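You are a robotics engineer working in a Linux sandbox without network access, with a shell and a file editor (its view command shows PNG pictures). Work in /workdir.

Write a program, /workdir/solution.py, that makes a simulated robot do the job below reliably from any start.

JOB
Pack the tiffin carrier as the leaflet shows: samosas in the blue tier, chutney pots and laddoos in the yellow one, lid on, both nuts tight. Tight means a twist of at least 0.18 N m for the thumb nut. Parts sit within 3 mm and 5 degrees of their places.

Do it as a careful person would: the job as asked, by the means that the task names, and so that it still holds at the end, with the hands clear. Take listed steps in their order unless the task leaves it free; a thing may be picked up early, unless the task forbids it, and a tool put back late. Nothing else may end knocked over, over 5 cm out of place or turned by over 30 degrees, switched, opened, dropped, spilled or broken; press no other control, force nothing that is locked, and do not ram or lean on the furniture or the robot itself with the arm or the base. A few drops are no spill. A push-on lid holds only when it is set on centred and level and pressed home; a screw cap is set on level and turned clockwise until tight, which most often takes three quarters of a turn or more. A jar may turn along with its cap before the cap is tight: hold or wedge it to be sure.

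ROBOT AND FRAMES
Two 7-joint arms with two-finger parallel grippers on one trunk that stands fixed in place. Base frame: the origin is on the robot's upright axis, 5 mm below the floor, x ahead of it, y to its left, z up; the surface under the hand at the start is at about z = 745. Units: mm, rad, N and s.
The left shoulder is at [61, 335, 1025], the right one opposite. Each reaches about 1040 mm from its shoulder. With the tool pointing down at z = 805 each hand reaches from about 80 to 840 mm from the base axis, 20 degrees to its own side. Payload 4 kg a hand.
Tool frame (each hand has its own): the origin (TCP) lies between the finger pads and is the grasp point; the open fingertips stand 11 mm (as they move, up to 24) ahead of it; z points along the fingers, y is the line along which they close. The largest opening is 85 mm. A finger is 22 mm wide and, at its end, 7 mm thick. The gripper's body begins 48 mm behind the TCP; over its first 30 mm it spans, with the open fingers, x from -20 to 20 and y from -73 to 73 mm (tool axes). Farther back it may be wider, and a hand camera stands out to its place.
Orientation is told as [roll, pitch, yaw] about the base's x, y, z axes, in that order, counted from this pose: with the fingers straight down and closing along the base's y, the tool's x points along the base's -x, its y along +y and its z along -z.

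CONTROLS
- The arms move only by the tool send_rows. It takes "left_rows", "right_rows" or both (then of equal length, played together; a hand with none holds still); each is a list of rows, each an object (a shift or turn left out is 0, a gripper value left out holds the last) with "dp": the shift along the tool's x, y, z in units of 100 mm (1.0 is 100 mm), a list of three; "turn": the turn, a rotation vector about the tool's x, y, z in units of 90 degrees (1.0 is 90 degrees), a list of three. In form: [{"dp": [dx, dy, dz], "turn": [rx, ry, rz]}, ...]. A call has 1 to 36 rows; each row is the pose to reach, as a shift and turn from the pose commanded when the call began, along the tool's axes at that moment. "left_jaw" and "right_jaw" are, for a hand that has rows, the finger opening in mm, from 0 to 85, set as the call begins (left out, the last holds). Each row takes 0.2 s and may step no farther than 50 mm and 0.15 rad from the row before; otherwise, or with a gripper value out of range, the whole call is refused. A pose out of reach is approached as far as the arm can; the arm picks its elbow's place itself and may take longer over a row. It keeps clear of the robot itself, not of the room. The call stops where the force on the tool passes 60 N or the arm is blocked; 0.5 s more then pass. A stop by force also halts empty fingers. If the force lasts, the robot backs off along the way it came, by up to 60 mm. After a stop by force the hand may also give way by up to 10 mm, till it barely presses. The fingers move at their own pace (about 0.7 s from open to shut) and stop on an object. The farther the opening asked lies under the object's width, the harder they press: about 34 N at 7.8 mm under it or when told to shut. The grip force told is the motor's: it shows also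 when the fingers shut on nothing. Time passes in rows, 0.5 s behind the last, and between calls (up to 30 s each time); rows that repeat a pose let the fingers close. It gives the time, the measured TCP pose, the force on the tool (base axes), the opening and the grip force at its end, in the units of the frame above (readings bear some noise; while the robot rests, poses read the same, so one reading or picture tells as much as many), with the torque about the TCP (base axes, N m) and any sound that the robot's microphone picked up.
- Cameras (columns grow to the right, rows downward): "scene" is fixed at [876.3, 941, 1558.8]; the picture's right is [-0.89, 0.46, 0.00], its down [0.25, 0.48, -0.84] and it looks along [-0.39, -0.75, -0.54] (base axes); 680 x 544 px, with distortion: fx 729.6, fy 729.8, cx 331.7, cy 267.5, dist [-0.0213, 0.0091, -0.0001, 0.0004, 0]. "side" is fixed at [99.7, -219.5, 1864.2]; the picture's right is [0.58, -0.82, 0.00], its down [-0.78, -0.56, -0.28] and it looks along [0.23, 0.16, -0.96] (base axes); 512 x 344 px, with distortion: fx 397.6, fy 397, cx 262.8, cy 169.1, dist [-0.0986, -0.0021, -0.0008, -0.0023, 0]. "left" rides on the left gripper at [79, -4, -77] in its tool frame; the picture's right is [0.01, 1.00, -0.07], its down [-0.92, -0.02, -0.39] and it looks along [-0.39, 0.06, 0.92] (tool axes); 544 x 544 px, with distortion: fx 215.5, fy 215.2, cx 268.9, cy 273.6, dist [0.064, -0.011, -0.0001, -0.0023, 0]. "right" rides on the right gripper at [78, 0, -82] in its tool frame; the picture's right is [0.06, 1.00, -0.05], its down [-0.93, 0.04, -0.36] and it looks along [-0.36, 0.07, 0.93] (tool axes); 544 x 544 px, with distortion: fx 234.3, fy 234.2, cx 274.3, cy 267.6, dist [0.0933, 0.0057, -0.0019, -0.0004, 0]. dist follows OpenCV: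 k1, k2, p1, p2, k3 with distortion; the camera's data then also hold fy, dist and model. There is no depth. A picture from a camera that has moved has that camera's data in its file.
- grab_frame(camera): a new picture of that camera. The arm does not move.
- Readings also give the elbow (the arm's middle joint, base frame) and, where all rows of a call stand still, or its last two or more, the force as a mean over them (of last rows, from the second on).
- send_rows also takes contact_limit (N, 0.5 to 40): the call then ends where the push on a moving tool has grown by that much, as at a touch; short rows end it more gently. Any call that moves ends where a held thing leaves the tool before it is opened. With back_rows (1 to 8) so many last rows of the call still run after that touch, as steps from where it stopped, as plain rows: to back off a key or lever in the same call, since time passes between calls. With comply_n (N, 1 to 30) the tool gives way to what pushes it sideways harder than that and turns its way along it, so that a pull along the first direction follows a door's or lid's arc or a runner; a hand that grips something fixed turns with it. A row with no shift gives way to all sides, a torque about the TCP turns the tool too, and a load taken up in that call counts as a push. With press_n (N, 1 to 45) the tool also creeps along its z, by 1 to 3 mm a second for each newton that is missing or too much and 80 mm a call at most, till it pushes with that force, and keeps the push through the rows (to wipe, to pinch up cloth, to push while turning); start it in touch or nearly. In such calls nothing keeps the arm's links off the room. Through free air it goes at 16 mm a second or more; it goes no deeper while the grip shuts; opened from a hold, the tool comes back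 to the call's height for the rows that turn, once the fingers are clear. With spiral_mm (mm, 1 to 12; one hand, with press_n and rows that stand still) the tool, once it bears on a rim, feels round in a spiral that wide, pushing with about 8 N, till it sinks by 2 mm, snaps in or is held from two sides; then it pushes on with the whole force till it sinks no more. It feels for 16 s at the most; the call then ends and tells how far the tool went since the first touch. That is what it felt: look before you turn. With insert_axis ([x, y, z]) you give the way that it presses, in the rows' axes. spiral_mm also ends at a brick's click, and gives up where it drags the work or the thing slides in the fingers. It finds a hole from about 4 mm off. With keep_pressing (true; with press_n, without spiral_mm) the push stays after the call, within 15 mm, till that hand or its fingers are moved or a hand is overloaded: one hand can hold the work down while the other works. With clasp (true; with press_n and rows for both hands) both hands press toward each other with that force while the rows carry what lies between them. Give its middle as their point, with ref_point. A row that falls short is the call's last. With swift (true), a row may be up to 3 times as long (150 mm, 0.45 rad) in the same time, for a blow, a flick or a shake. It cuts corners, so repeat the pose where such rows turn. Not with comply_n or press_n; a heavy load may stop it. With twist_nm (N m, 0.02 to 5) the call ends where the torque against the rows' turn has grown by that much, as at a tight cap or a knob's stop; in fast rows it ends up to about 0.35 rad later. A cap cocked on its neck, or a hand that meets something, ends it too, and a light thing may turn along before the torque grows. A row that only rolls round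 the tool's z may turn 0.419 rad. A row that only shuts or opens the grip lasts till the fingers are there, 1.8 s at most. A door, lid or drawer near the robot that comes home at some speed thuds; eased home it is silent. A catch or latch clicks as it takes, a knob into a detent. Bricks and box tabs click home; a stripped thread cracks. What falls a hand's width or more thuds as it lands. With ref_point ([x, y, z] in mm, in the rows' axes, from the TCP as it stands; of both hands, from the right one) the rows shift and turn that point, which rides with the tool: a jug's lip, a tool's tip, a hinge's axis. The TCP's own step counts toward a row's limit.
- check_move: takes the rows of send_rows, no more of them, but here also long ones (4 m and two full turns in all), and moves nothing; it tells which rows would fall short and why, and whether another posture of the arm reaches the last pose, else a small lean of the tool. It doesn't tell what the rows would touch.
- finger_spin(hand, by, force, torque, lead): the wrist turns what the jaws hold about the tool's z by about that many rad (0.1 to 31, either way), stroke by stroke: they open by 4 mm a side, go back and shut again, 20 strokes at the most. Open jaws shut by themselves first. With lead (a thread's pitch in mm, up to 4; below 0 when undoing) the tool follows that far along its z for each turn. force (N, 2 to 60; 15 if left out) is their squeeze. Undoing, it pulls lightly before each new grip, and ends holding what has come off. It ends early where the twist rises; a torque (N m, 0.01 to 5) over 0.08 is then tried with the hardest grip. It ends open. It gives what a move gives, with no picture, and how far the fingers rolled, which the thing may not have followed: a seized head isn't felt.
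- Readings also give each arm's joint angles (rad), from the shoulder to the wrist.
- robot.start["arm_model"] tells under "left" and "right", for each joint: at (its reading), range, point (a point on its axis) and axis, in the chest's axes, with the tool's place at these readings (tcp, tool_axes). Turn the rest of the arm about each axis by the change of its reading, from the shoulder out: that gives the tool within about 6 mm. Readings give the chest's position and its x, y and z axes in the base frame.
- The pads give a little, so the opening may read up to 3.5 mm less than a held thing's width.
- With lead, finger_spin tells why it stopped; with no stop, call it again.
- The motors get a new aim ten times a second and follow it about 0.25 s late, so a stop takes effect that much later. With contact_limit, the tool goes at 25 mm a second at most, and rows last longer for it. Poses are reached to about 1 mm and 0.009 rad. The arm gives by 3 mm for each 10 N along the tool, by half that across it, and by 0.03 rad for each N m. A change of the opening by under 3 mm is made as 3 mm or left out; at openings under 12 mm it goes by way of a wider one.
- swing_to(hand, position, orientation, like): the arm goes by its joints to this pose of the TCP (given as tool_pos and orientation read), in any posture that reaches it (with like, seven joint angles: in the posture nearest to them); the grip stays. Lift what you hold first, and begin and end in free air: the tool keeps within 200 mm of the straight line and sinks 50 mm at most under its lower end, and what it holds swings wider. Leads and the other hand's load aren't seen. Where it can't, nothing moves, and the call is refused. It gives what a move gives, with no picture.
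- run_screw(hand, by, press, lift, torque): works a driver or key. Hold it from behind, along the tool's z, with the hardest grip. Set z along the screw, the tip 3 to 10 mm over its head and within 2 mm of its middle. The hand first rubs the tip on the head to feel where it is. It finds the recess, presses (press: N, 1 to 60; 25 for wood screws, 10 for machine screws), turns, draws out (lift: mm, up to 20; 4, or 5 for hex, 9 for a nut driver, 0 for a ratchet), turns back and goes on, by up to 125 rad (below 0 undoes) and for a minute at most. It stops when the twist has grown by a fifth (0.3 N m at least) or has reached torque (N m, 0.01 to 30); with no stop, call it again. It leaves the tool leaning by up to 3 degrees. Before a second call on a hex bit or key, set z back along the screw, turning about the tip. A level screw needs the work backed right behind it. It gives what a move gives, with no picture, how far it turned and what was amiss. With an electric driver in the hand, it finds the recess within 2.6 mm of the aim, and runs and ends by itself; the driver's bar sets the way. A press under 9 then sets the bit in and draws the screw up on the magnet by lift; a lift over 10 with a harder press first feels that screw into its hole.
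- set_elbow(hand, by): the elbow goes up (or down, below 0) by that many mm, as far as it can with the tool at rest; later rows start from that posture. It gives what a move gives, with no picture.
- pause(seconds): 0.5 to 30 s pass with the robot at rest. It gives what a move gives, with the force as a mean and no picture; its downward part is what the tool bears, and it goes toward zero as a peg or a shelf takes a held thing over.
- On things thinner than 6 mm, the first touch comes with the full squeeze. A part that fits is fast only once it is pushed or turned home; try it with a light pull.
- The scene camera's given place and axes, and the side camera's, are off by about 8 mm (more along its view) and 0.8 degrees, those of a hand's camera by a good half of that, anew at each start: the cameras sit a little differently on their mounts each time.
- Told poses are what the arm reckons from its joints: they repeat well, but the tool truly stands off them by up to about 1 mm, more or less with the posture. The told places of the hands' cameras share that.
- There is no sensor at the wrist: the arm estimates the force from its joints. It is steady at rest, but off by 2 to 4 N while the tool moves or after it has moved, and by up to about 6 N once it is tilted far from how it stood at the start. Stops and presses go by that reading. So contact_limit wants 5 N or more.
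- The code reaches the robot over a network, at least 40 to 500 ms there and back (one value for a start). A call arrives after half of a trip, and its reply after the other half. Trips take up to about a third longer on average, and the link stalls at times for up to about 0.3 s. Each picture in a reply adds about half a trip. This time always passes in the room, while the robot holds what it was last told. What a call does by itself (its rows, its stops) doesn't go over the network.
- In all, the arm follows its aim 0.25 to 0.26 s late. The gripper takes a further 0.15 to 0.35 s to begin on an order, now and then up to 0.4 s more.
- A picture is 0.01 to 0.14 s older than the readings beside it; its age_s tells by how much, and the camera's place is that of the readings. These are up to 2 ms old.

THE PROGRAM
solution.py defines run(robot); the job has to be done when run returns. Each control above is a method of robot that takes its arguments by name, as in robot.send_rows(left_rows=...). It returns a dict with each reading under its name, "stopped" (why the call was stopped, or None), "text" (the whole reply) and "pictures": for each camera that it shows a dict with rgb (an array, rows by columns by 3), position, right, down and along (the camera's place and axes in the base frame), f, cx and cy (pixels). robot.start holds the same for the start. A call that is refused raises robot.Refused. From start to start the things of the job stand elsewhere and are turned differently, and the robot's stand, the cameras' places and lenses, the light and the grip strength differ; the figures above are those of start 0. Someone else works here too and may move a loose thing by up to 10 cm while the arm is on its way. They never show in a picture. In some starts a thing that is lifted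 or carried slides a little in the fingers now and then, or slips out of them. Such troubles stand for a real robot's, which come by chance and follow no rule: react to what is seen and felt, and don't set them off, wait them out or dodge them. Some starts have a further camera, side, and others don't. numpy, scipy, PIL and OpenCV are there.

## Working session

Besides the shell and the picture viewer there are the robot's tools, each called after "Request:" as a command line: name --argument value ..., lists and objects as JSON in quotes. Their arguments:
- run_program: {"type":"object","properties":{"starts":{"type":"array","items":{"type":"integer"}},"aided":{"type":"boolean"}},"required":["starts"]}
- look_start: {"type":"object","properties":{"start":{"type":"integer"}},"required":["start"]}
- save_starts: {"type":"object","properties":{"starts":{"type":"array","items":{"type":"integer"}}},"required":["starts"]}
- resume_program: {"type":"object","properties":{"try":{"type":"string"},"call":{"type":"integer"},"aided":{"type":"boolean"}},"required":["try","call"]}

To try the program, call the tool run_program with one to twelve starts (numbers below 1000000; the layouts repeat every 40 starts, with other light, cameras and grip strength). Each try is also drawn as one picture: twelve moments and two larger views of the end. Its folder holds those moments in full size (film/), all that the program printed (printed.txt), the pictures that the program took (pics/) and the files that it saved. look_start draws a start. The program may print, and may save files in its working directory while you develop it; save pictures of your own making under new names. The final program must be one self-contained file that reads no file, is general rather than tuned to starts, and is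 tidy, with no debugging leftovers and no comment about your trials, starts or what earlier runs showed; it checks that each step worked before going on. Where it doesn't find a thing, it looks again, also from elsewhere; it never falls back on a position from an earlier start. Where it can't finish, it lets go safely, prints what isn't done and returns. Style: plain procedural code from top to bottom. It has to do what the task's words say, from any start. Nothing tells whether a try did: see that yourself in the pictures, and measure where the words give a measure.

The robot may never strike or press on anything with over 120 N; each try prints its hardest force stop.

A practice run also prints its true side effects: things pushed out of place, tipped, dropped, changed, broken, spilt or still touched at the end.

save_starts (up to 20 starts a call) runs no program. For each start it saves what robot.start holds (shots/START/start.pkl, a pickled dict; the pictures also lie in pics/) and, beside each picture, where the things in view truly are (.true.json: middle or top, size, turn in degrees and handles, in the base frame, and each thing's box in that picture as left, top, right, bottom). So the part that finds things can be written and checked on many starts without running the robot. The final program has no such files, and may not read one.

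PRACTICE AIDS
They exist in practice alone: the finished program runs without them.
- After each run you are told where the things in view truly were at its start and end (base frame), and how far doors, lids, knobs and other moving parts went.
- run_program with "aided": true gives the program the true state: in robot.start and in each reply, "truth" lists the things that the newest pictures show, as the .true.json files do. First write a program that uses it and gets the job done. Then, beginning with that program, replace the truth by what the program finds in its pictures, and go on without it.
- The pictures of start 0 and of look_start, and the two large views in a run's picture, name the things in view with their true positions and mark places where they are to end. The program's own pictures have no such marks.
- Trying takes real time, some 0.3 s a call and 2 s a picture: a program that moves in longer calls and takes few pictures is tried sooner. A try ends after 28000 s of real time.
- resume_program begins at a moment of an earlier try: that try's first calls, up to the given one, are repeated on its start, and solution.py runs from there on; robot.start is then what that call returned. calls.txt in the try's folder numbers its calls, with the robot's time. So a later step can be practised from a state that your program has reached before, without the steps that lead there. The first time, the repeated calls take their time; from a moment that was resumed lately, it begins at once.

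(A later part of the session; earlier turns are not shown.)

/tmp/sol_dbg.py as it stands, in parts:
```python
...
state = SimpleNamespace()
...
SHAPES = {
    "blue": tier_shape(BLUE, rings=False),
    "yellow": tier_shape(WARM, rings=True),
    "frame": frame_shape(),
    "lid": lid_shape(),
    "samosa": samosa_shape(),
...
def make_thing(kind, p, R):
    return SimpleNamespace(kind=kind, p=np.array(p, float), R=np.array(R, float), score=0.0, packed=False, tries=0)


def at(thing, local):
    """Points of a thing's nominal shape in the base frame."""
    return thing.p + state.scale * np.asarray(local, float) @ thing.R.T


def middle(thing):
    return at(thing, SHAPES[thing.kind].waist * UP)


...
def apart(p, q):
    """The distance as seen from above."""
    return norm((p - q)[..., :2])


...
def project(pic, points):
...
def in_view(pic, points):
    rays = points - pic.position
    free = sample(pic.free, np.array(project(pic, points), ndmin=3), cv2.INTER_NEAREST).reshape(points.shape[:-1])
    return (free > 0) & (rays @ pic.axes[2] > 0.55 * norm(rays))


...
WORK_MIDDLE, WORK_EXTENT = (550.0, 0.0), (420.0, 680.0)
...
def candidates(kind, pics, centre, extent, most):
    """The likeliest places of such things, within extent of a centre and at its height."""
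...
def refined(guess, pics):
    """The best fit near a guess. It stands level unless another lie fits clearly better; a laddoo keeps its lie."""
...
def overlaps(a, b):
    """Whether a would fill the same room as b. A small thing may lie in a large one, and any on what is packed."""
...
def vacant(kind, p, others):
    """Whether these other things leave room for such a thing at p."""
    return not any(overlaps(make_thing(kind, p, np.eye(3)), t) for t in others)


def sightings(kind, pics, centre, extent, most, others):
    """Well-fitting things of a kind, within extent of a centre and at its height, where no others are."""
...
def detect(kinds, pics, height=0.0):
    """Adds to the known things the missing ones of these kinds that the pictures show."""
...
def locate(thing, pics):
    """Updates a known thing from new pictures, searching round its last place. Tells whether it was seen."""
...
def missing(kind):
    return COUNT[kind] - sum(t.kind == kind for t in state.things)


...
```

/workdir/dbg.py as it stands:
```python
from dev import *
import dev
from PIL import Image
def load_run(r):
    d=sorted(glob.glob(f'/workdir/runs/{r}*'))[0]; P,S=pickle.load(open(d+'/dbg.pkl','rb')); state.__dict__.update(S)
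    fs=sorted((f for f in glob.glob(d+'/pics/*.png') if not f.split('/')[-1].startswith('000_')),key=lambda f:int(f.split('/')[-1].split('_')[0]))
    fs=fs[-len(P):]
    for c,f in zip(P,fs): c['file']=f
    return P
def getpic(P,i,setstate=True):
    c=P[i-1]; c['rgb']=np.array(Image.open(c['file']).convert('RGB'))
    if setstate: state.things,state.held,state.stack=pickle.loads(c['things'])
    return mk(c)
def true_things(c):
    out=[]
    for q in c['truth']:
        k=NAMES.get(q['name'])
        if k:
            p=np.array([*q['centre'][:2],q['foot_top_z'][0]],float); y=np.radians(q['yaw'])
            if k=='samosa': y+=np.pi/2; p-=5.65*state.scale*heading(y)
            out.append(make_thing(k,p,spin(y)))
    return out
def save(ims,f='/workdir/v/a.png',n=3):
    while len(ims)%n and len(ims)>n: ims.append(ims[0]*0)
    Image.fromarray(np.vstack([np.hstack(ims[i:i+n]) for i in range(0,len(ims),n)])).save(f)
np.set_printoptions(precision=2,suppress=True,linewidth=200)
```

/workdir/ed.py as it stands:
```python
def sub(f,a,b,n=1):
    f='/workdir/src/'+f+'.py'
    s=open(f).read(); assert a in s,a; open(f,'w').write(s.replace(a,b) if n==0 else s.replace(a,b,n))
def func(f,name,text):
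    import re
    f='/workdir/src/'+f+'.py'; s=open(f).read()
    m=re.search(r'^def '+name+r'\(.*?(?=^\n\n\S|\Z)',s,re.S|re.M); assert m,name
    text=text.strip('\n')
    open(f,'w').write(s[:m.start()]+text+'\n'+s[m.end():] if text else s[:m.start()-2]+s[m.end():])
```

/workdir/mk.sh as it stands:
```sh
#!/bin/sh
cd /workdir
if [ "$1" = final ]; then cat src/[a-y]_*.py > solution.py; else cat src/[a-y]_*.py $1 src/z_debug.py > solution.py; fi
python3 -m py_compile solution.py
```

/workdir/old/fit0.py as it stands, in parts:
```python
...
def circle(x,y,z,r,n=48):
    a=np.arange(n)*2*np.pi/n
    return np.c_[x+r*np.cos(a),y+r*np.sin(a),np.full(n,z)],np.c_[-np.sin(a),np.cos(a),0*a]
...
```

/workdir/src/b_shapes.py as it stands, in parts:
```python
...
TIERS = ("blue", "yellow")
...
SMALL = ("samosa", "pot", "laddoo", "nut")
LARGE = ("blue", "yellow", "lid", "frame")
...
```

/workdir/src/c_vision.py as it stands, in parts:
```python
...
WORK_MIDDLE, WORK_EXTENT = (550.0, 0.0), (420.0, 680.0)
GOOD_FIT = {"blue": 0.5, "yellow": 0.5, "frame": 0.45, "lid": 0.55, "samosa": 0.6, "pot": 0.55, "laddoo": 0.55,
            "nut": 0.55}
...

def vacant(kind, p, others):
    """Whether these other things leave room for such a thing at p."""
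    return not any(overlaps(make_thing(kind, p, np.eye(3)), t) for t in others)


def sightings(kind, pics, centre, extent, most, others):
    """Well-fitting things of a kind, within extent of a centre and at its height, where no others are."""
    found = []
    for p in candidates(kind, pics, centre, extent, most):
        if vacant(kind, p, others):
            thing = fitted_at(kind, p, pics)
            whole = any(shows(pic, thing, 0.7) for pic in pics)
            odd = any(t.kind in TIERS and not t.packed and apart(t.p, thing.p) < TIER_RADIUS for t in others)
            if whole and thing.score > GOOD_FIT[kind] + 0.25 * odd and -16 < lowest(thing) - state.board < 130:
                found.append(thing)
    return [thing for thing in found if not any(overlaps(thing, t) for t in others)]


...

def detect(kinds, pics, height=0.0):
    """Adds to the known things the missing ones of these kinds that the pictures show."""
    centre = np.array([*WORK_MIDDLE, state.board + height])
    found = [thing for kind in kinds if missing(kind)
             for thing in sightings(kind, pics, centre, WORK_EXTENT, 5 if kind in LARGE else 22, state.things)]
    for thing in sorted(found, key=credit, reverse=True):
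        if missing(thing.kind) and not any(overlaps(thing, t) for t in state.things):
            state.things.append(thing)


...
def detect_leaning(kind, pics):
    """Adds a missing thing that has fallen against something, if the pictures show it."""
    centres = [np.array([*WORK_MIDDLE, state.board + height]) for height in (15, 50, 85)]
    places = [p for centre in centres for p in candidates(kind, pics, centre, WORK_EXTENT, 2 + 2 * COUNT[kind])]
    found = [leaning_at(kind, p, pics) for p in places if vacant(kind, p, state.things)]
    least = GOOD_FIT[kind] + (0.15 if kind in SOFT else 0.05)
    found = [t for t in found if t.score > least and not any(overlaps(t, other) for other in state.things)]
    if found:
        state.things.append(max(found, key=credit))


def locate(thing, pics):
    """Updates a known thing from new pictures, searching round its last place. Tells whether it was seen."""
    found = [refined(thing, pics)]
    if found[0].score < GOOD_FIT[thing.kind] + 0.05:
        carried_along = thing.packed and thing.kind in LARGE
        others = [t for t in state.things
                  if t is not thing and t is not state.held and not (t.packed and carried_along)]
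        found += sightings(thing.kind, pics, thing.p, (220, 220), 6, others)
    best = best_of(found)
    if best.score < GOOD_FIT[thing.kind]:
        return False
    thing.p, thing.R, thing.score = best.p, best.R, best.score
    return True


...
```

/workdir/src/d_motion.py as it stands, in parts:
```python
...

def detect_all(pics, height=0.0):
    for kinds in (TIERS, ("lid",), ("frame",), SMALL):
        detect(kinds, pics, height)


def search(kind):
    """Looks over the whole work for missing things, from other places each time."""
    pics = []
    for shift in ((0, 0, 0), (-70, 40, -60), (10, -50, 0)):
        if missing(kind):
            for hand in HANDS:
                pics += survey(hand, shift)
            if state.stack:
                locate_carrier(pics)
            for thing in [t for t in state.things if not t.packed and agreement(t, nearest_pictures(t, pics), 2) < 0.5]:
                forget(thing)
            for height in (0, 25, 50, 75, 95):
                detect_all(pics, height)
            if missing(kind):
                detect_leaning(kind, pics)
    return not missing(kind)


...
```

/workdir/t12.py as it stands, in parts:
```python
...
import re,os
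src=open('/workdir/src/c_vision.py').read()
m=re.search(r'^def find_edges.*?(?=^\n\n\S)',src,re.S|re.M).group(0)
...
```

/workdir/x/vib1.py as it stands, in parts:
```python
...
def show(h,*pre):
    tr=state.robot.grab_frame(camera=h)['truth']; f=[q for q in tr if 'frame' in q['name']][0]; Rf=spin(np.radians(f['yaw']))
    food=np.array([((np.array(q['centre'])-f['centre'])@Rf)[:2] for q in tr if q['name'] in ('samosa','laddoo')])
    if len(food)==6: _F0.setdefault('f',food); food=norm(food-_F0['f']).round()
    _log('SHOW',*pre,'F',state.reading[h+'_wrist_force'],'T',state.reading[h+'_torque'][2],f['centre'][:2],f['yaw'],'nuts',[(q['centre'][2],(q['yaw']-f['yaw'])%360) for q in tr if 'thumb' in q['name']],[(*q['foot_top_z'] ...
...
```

```bash
cd /workdir && cat > t69.py <<'E'
from dbg import *
P=load_run('062_start69')
pics=[getpic(P,i) for i in (153,154)]
ims=[]
for p in pics:
    im=p.data['rgb'].copy()
    ims.append(im)
print([ (t.kind,t.p.round(),t.packed) for t in state.things if t.kind=='nut'])
nut=[t for t in state.things if t.kind=='nut' and t.packed][0]
print('refined',refined(nut,pics).score,[in_view(p,at(nut,SHAPES['nut'].parts[0][0])).mean() for p in pics])
ph=make_thing('nut',np.array([702.2,-26.3,840.1]),np.eye(3))
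for p,im in zip(pics,ims):
    for t,c in ((nut,(255,0,0)),(ph,(0,0,255))):
        u=project(p,middle(t)); cv2.circle(im,tuple(int(x) for x in u),25,c,1)
pics=[getpic(P,i) for i in range(164,172)]
print([ (t.kind,t.p.round(),t.packed) for t in state.things if t.kind=='nut'])
for h in (0,25,50,75,95):
    c=np.array([*WORK_MIDDLE,state.board+h])
    cand=candidates('nut',pics,c,WORK_EXTENT,60)
    print(h,len(cand),[i for i,q in enumerate(cand) if apart(q,nut.p)<15],[(t.p.round(),round(t.score,2)) for t in sightings('nut',pics,c,WORK_EXTENT,22,state.things)])
r=refined(nut,pics);print(r.p,r.score)
for p in pics[-1:]:
    im=p.data['rgb'].copy(); u=project(p,middle(nut)); cv2.circle(im,tuple(int(x) for x in u),20,(255,0,0),1); ims.append(im)
save(ims)
E
python3 t69.py
```

```text
[('nut', array([508., -35., 853.]), False), ('nut', array([ 513., -208.,  850.]), True)]
refined 0.0 [np.float64(0.0), np.float64(0.0)]
[('nut', array([508., -32., 849.]), True)]
0 21 [] []
25 21 [] [(array([ 863., -236.,  775.]), np.float64(0.57))]
50 23 [] [(array([ 838., -228.,  800.]), np.float64(0.57)), (array([ 822., -123.,  815.]), np.float64(0.67))]
75 27 [8] [(array([ 813., -116.,  822.]), np.float64(0.63))]
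95 29 [1] [(array([ 514., -209.,  849.]), np.float64(0.92)), (array([ 796., -220.,  840.]), np.float64(0.62)), (array([ 797., -133.,  843.]), np.float64(0.78)), (array([840., -18., 853.]), np.float64(0.6))]
[ 514.19 -208.82  849.4 ] 0.9108285865160357
```

View /workdir/v/a.png

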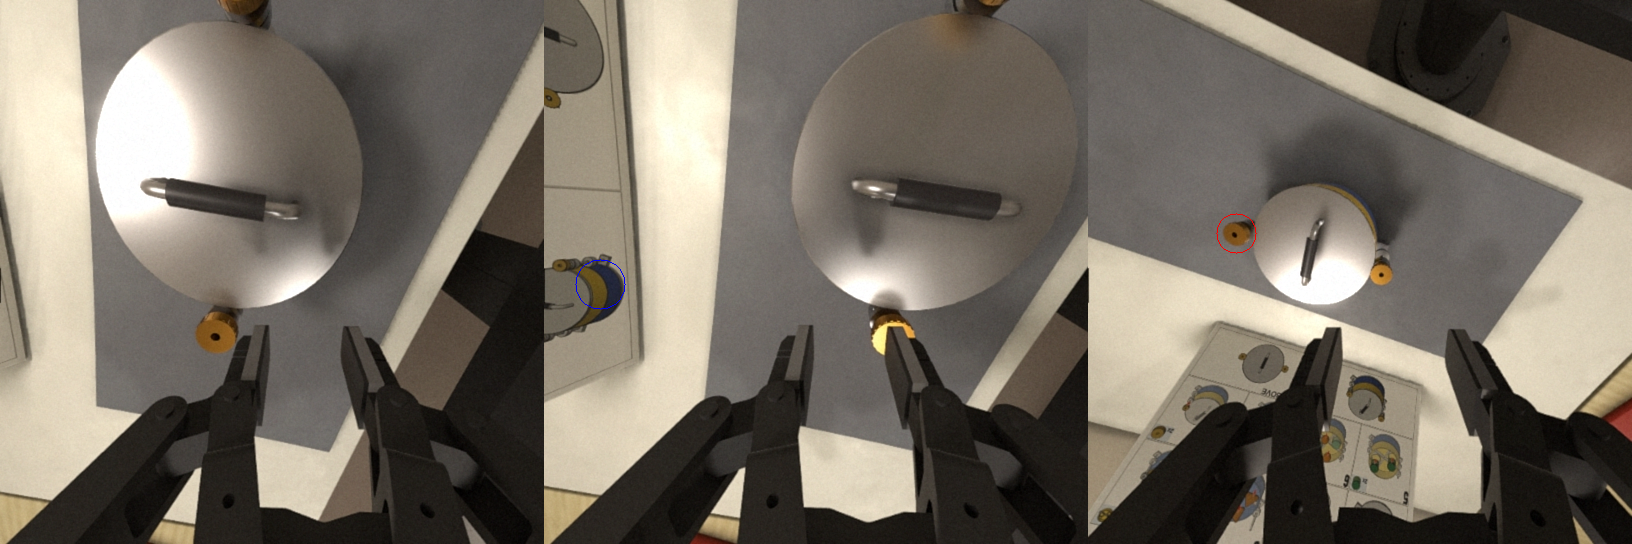

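```bash
cd /workdir && mkdir -p old/c11 && cp src/*.py old/c11/ && grep -n "vacant\|detect_all\|detect(" src/*.py && cat > e1.py <<'E'
from ed import *
sub('c_vision','''def vacant(kind, p, others):
    """Whether these other things leave room for such a thing at p."""
    return not any(overlaps(make_thing(kind, p, np.eye(3)), t) for t in others)
''','''def could_be(kind, p, others):
    """Whether the board or a large part could bear such a thing at p, and these other things leave room for it."""
    borne = p[2] < state.board + 20 or any(t.kind in LARGE and apart(t.p, p) < 110 + SHAPES[kind].radius
                                           for t in state.things)
    return borne and not any(overlaps(make_thing(kind, p, np.eye(3)), t) for t in others)
''')
sub('c_vision','if vacant(kind, p, others):','if could_be(kind, p, others):')
sub('c_vision','if vacant(kind, p, state.things)]','if could_be(kind, p, state.things)]')
sub('c_vision','''def detect(kinds, pics, height=0.0):
    """Adds to the known things the missing ones of these kinds that the pictures show."""
    centre = np.array([*WORK_MIDDLE, state.board + height])
    found = [thing for kind in kinds if missing(kind)
''','''def detect(kinds, pics, heights=(0,)):
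    """Adds to the known things the missing ones of these kinds that the pictures show, at these heights."""
    centres = [np.array([*WORK_MIDDLE, state.board + height]) for height in heights]
    found = [thing for kind in kinds if missing(kind) for centre in centres
''')
sub('c_vision','''        found += sightings(thing.kind, pics, thing.p, (220, 220), 6, others)
''','''        extent = 70 if thing.packed and thing.kind in SMALL else 220
        found += sightings(thing.kind, pics, thing.p, (extent, extent), 6, others)
''')
sub('d_motion','''def detect_all(pics, height=0.0):
    for kinds in (TIERS, ("lid",), ("frame",), SMALL):
        detect(kinds, pics, height)
''','''def detect_all(pics, heights=(0,)):
    for kinds in (TIERS, ("lid",), ("frame",), SMALL):
        detect(kinds, pics, heights)
''')
sub('d_motion','''            for height in (0, 25, 50, 75, 95):
                detect_all(pics, height)
''','''            detect_all(pics, LEVELS)
''')
sub('f_job','for height in (0, 25, 50, 75, 95):','for height in LEVELS:')
sub('c_vision','''GOOD_FIT = {''','''LEVELS = (0, 25, 50, 75, 95)        # heights over the board at which a stray thing is looked for
GOOD_FIT = {''')
E
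python3 e1.py && cat src/a_head.py src/b_shapes.py
```

```text
src/c_vision.py:326:def vacant(kind, p, others):
src/c_vision.py:335:        if vacant(kind, p, others):
src/c_vision.py:349:def detect(kinds, pics, height=0.0):
src/c_vision.py:375:    found = [leaning_at(kind, p, pics) for p in places if vacant(kind, p, state.things)]
src/d_motion.py:304:            detect(TIERS, [pic])
src/d_motion.py:305:            detect(("pot", "samosa"), [pic])
src/d_motion.py:313:    detect_all(pics)
src/d_motion.py:321:def detect_all(pics, height=0.0):
src/d_motion.py:323:        detect(kinds, pics, height)
src/d_motion.py:338:                detect_all(pics, height)
"""Packs the tiffin carrier: blue tier, samosas, yellow tier, pots, laddoos, lid, nuts.

Lengths are in mm and angles in rad. The parts' shapes are given at a nominal size; their true
size, their places and the height of the board are measured with the hand cameras.
A thing's pose is the middle of its underside (p) and its axes (R).
"""
from itertools import permutations, product
from types import SimpleNamespace

import cv2
import numpy as np
from scipy.spatial.transform import Rotation

HANDS = ("left", "right")
SIDE = {"left": 1, "right": -1}
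OTHER = {"left": "right", "right": "left"}
SHOULDER = {hand: np.array([60.0, 330.0 * SIDE[hand], 1025.0]) for hand in HANDS}
UP = np.array([0.0, 0.0, 1.0])
FINGERS_DOWN = np.diag([-1.0, 1.0, -1.0])
CAMERA_MOUNT = np.array([80.0, 0.0, -79.0])
UPPER_ARM, FOREARM, HAND_LENGTH = 421.0, 314.0, 309.5

state = SimpleNamespace()


# ---------------------------------------------------------------- geometry

def norm(v):
    return np.linalg.norm(v, axis=-1)


def heading(angle):
    return np.array([np.cos(angle), np.sin(angle), 0.0])


def bearing(v):
    return np.arctan2(v[1], v[0])


def wrap(angle, period=2 * np.pi):
    return (angle + period / 2) % period - period / 2


def rotation(vector):
    return cv2.Rodrigues(np.asarray(vector, float))[0]


def rotation_vector(R):
    return Rotation.from_matrix(R).as_rotvec()


def spin(angle):
    return rotation(angle * UP)


def lean_of(axis):
    """The rotation vector that tips the vertical onto this axis."""
    return heading(bearing(axis) + np.pi / 2) * np.arctan2(norm(axis[:2]), axis[2])


def tool_axes(yaw, lean=(0, 0, 0)):
    """The axes of a tool that points down, leans by a rotation vector and is then turned by yaw."""
    return spin(yaw) @ rotation(lean) @ FINGERS_DOWN


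def yaw_and_lean(R):
    lean = lean_of(-R[:, 2])
    yaw = bearing(rotation(-lean) @ -R[:, 0])
    return yaw, spin(-yaw) @ lean


def straightened(R):
    """These tool axes without their lean."""
    return tool_axes(yaw_and_lean(R)[0])


# ---------------------------------------------------------------- the parts' shapes

BOARD_THICKNESS = 8.0
ROD_SPAN, ROD_TOP = 86.0, 105.6
TIER_RADIUS, TIER_INSIDE, TIER_HEIGHT, TIER_FLOOR, DIVIDER_TOP = 75.4, 71.6, 39.8, 4.1, 16.6
QUARTER_RADIUS = {"samosa": 42.2, "pot": 43.35, "laddoo": 43.0}
SEAT = {"frame": 0.0, "blue": 7.2, "yellow": 47.0, "lid": 86.7, "nut": 92.4}
EAR_UNDERSIDE = {"blue": 28.2, "yellow": 28.2, "lid": 0.0}
COUNT = {"blue": 1, "yellow": 1, "lid": 1, "frame": 1, "pot": 2, "samosa": 4, "laddoo": 2, "nut": 2}
TIERS = ("blue", "yellow")
SOFT = ("samosa", "laddoo")
DELICATE = SOFT + ("pot",)
SMALL = ("samosa", "pot", "laddoo", "nut")
LARGE = ("blue", "yellow", "lid", "frame")
CONTENTS = {"frame": (), "blue": ("samosa",), "yellow": ("pot", "laddoo"), "lid": ("nut",)}

WARM = np.array([0.7, 0.3, -1.0], np.float32)
GREEN = np.array([-1.6, 2.0, -0.4], np.float32)
BLUE = np.array([-1.0, 0.0, 1.0], np.float32)
BRASS = np.array([0.7, 0.3, -0.75], np.float32)
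DARK = np.full(3, -0.6, np.float32)


def lathe(profile, x=0.0, y=0.0, sides=36):
    a = np.arange(sides) * 2 * np.pi / sides
    return np.vstack([np.c_[x + r * np.cos(a), y + r * np.sin(a), np.full(sides, z)] for r, z in profile])


def box(x, y, z):
    return np.array([[a, b, c] for a in x for b in y for c in z], float)


def tier_shape(colour, rings):
    parts = [(lathe([(TIER_RADIUS, 1), (TIER_RADIUS, TIER_HEIGHT)], sides=90), colour),
             (box((-70, 70), (-1.8, 1.8), (TIER_FLOOR, DIVIDER_TOP)), -colour),
             (box((-1.8, 1.8), (-70, 70), (TIER_FLOOR, DIVIDER_TOP)), -colour)]
    surface = [lathe([(TIER_RADIUS, TIER_HEIGHT), (TIER_INSIDE, TIER_HEIGHT)], sides=72),
               np.linspace([-70, 0, DIVIDER_TOP], [70, 0, DIVIDER_TOP], 36),
               np.linspace([0, -70, DIVIDER_TOP], [0, 70, DIVIDER_TOP], 36)]
    for side in (-1, 1):
        ear = lathe([(11.3, 37.8)], side * ROD_SPAN)
        parts += [(ear, None), (lathe([(3.5, 37.8)], side * ROD_SPAN), None)]
        surface.append(ear[::3])
        if rings:
            parts.append((lathe([(23.8, TIER_FLOOR), (23.8, 13)], side * 30.65, side * 30.65), -colour))
    return SimpleNamespace(parts=parts, surface=np.vstack(surface), radius=TIER_RADIUS, height=TIER_HEIGHT,
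                           waist=25.0, period=np.pi)


def frame_shape():
    parts = [(lathe([(75.5, SEAT["blue"])], sides=90), None)]
    surface = [parts[0][0]]
    for side in (-1, 1):
        x = side * ROD_SPAN
        parts += [(box((side * 75, side * 96), (-9.6, 9.6), (SEAT["blue"],)), None),
                  (lathe([(2.7, SEAT["blue"]), (2.7, ROD_TOP)], x, sides=18), None)]
        surface += [parts[-2][0], lathe([(2.9, z) for z in (30, 55, 80, ROD_TOP)], x, sides=6)]
    return SimpleNamespace(parts=parts, surface=np.vstack(surface), radius=75.5, height=SEAT["blue"],
                           waist=SEAT["blue"], period=np.pi)


def lid_shape():
    handle = lathe([(6.35, -22.65), (6.35, 22.65)], sides=18)[:, [0, 2, 1]] + 32.3 * UP
    parts = [(lathe([(75.2, 5.65)], sides=90), None), (handle, DARK)]
    surface = [parts[0][0], box((-5, 5), np.linspace(-34, 34, 9), (38,))]
    for side in (-1, 1):
        ear = lathe([(11.3, 5.65)], side * ROD_SPAN)
        parts += [(ear, None), (lathe([(3.5, 5.65)], side * ROD_SPAN), None)]
        surface.append(ear[::3])
    return SimpleNamespace(parts=parts, surface=np.vstack(surface), radius=75.2, height=5.65, waist=5.65,
                           period=np.pi)


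def samosa_shape():
    layers = [np.vstack([lathe([(r, z)], *core * heading(a)[:2], sides=18) for a in np.radians([0, 120, 240])])
              for core, r, z in ((17.5, 1.7, 0), (22.5, 5.1, 8.7), (22.5, 5.1, 12.0), (17.5, 1.7, 20.7))]
    corners = np.linspace(layers[2][::3], layers[3][::3], 5).reshape(-1, 3)
    surface = np.vstack([corners, lathe([(16.5, 12), (10, 20.7)], sides=6)])
    return SimpleNamespace(parts=[(np.vstack(layers), WARM)], surface=surface, radius=20.0, height=20.7,
                           waist=10.4, period=2 * np.pi / 3)


def round_shape(profile, colour, waist):
    return SimpleNamespace(parts=[(lathe(profile), colour)], surface=lathe(profile, sides=14),
                           radius=max(profile)[0], height=profile[-1][1], waist=waist, period=0.0)


def nut_shape():
    """A knurled head on a collar. Its sides are dark, so only what faces up counts unless it lies on its rim."""
    shape = round_shape([(6.7, 0), (12.8, 4.4), (12.8, 14)], BRASS, 9.2)
    shape.parts = [(lathe([(12.8, 14)]), BRASS), (lathe([(2.9, 14)]), DARK)]
    shape.parts_upside_down = [(lathe([(12.8, 4.4)]), BRASS), (lathe([(2.9, 0)]), DARK)]
    shape.parts_on_rim = [(lathe([(12.8, 4.4), (12.8, 14)]), BRASS), (lathe([(6.7, 0), (6.7, 4.4)]), None)]
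    return shape


# parts: convex pieces whose outlines show in pictures, each with the colour that marks its inside;
# surface: points that the gripper has to keep clear of; period: the turn after which it looks alike.
SHAPES = {
    "blue": tier_shape(BLUE, rings=False),
    "yellow": tier_shape(WARM, rings=True),
    "frame": frame_shape(),
    "lid": lid_shape(),
    "samosa": samosa_shape(),
    "pot": round_shape([(18.4, 0), (19.4, 2), (20.7, 26), (20.7, 30.2), (19.6, 31.4)], GREEN, 18.0),
    "laddoo": round_shape([(9.7, 0), (15.1, 5.2), (17.6, 13.6), (15.4, 23.2), (8.5, 29.7), (2, 30.9)], WARM, 14.5),
    "nut": nut_shape(),
}


def make_thing(kind, p, R):
    return SimpleNamespace(kind=kind, p=np.array(p, float), R=np.array(R, float), score=0.0, packed=False, tries=0)


def at(thing, local):
    """Points of a thing's nominal shape in the base frame."""
    return thing.p + state.scale * np.asarray(local, float) @ thing.R.T


def middle(thing):
    return at(thing, SHAPES[thing.kind].waist * UP)


def turned(thing, vector):
    """A copy of a thing, turned about its middle."""
    copy = make_thing(thing.kind, thing.p, rotation(vector) @ thing.R)
    copy.p += middle(thing) - middle(copy)
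    return copy


def outer_points(kind):
    return np.vstack([SHAPES[kind].parts[0][0], SHAPES[kind].surface])


def lowest(thing):
    return min(thing.p[2], at(thing, outer_points(thing.kind))[:, 2].min())


def tilt(thing):
    return norm(lean_of(thing.R[:, 2]))


def parts_of(thing):
    """The pieces whose outlines show, as the thing lies."""
    shape = SHAPES[thing.kind]
    if thing.kind != "nut" or tilt(thing) < 0.7:
        return shape.parts
    return shape.parts_on_rim if tilt(thing) < 2.5 else shape.parts_upside_down


def apart(p, q):
    """The distance as seen from above."""
    return norm((p - q)[..., :2])


def the(kind):
    return next(t for t in state.things if t.kind == kind)


def fingertip(jaw):
    """How far the fingertips stand ahead of the TCP."""
    return np.interp(jaw, [12, 26, 36, 45, 55, 70, 85], [24, 23.6, 22.8, 21.7, 19.8, 15.9, 10.7])
```

```bash
cd /workdir && ./mk.sh && python3 lint.py; cat > t69.py <<'E'
from dbg import *
import time
P=load_run('062_start69')
pics=[getpic(P,i) for i in (153,154)]
nut=[t for t in state.things if t.kind=='nut' and t.packed][0]
print('locate',locate(nut,pics),nut.p)
pics=[getpic(P,i) for i in range(164,172)]
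t0=time.time(); detect_all(pics,LEVELS); print(time.time()-t0)
print([ (t.kind,t.p.round(),t.packed,t.score) for t in state.things if t.kind=='nut'])
E
python3 t69.py
```

```text
undefined run error
locate False [ 513.46 -208.37  850.  ]
3.518735408782959
[('nut', array([508., -32., 849.]), True, np.float64(0.932184434344621)), ('nut', array([ 514., -209.,  849.]), False, np.float64(0.9155478236190777))]
```

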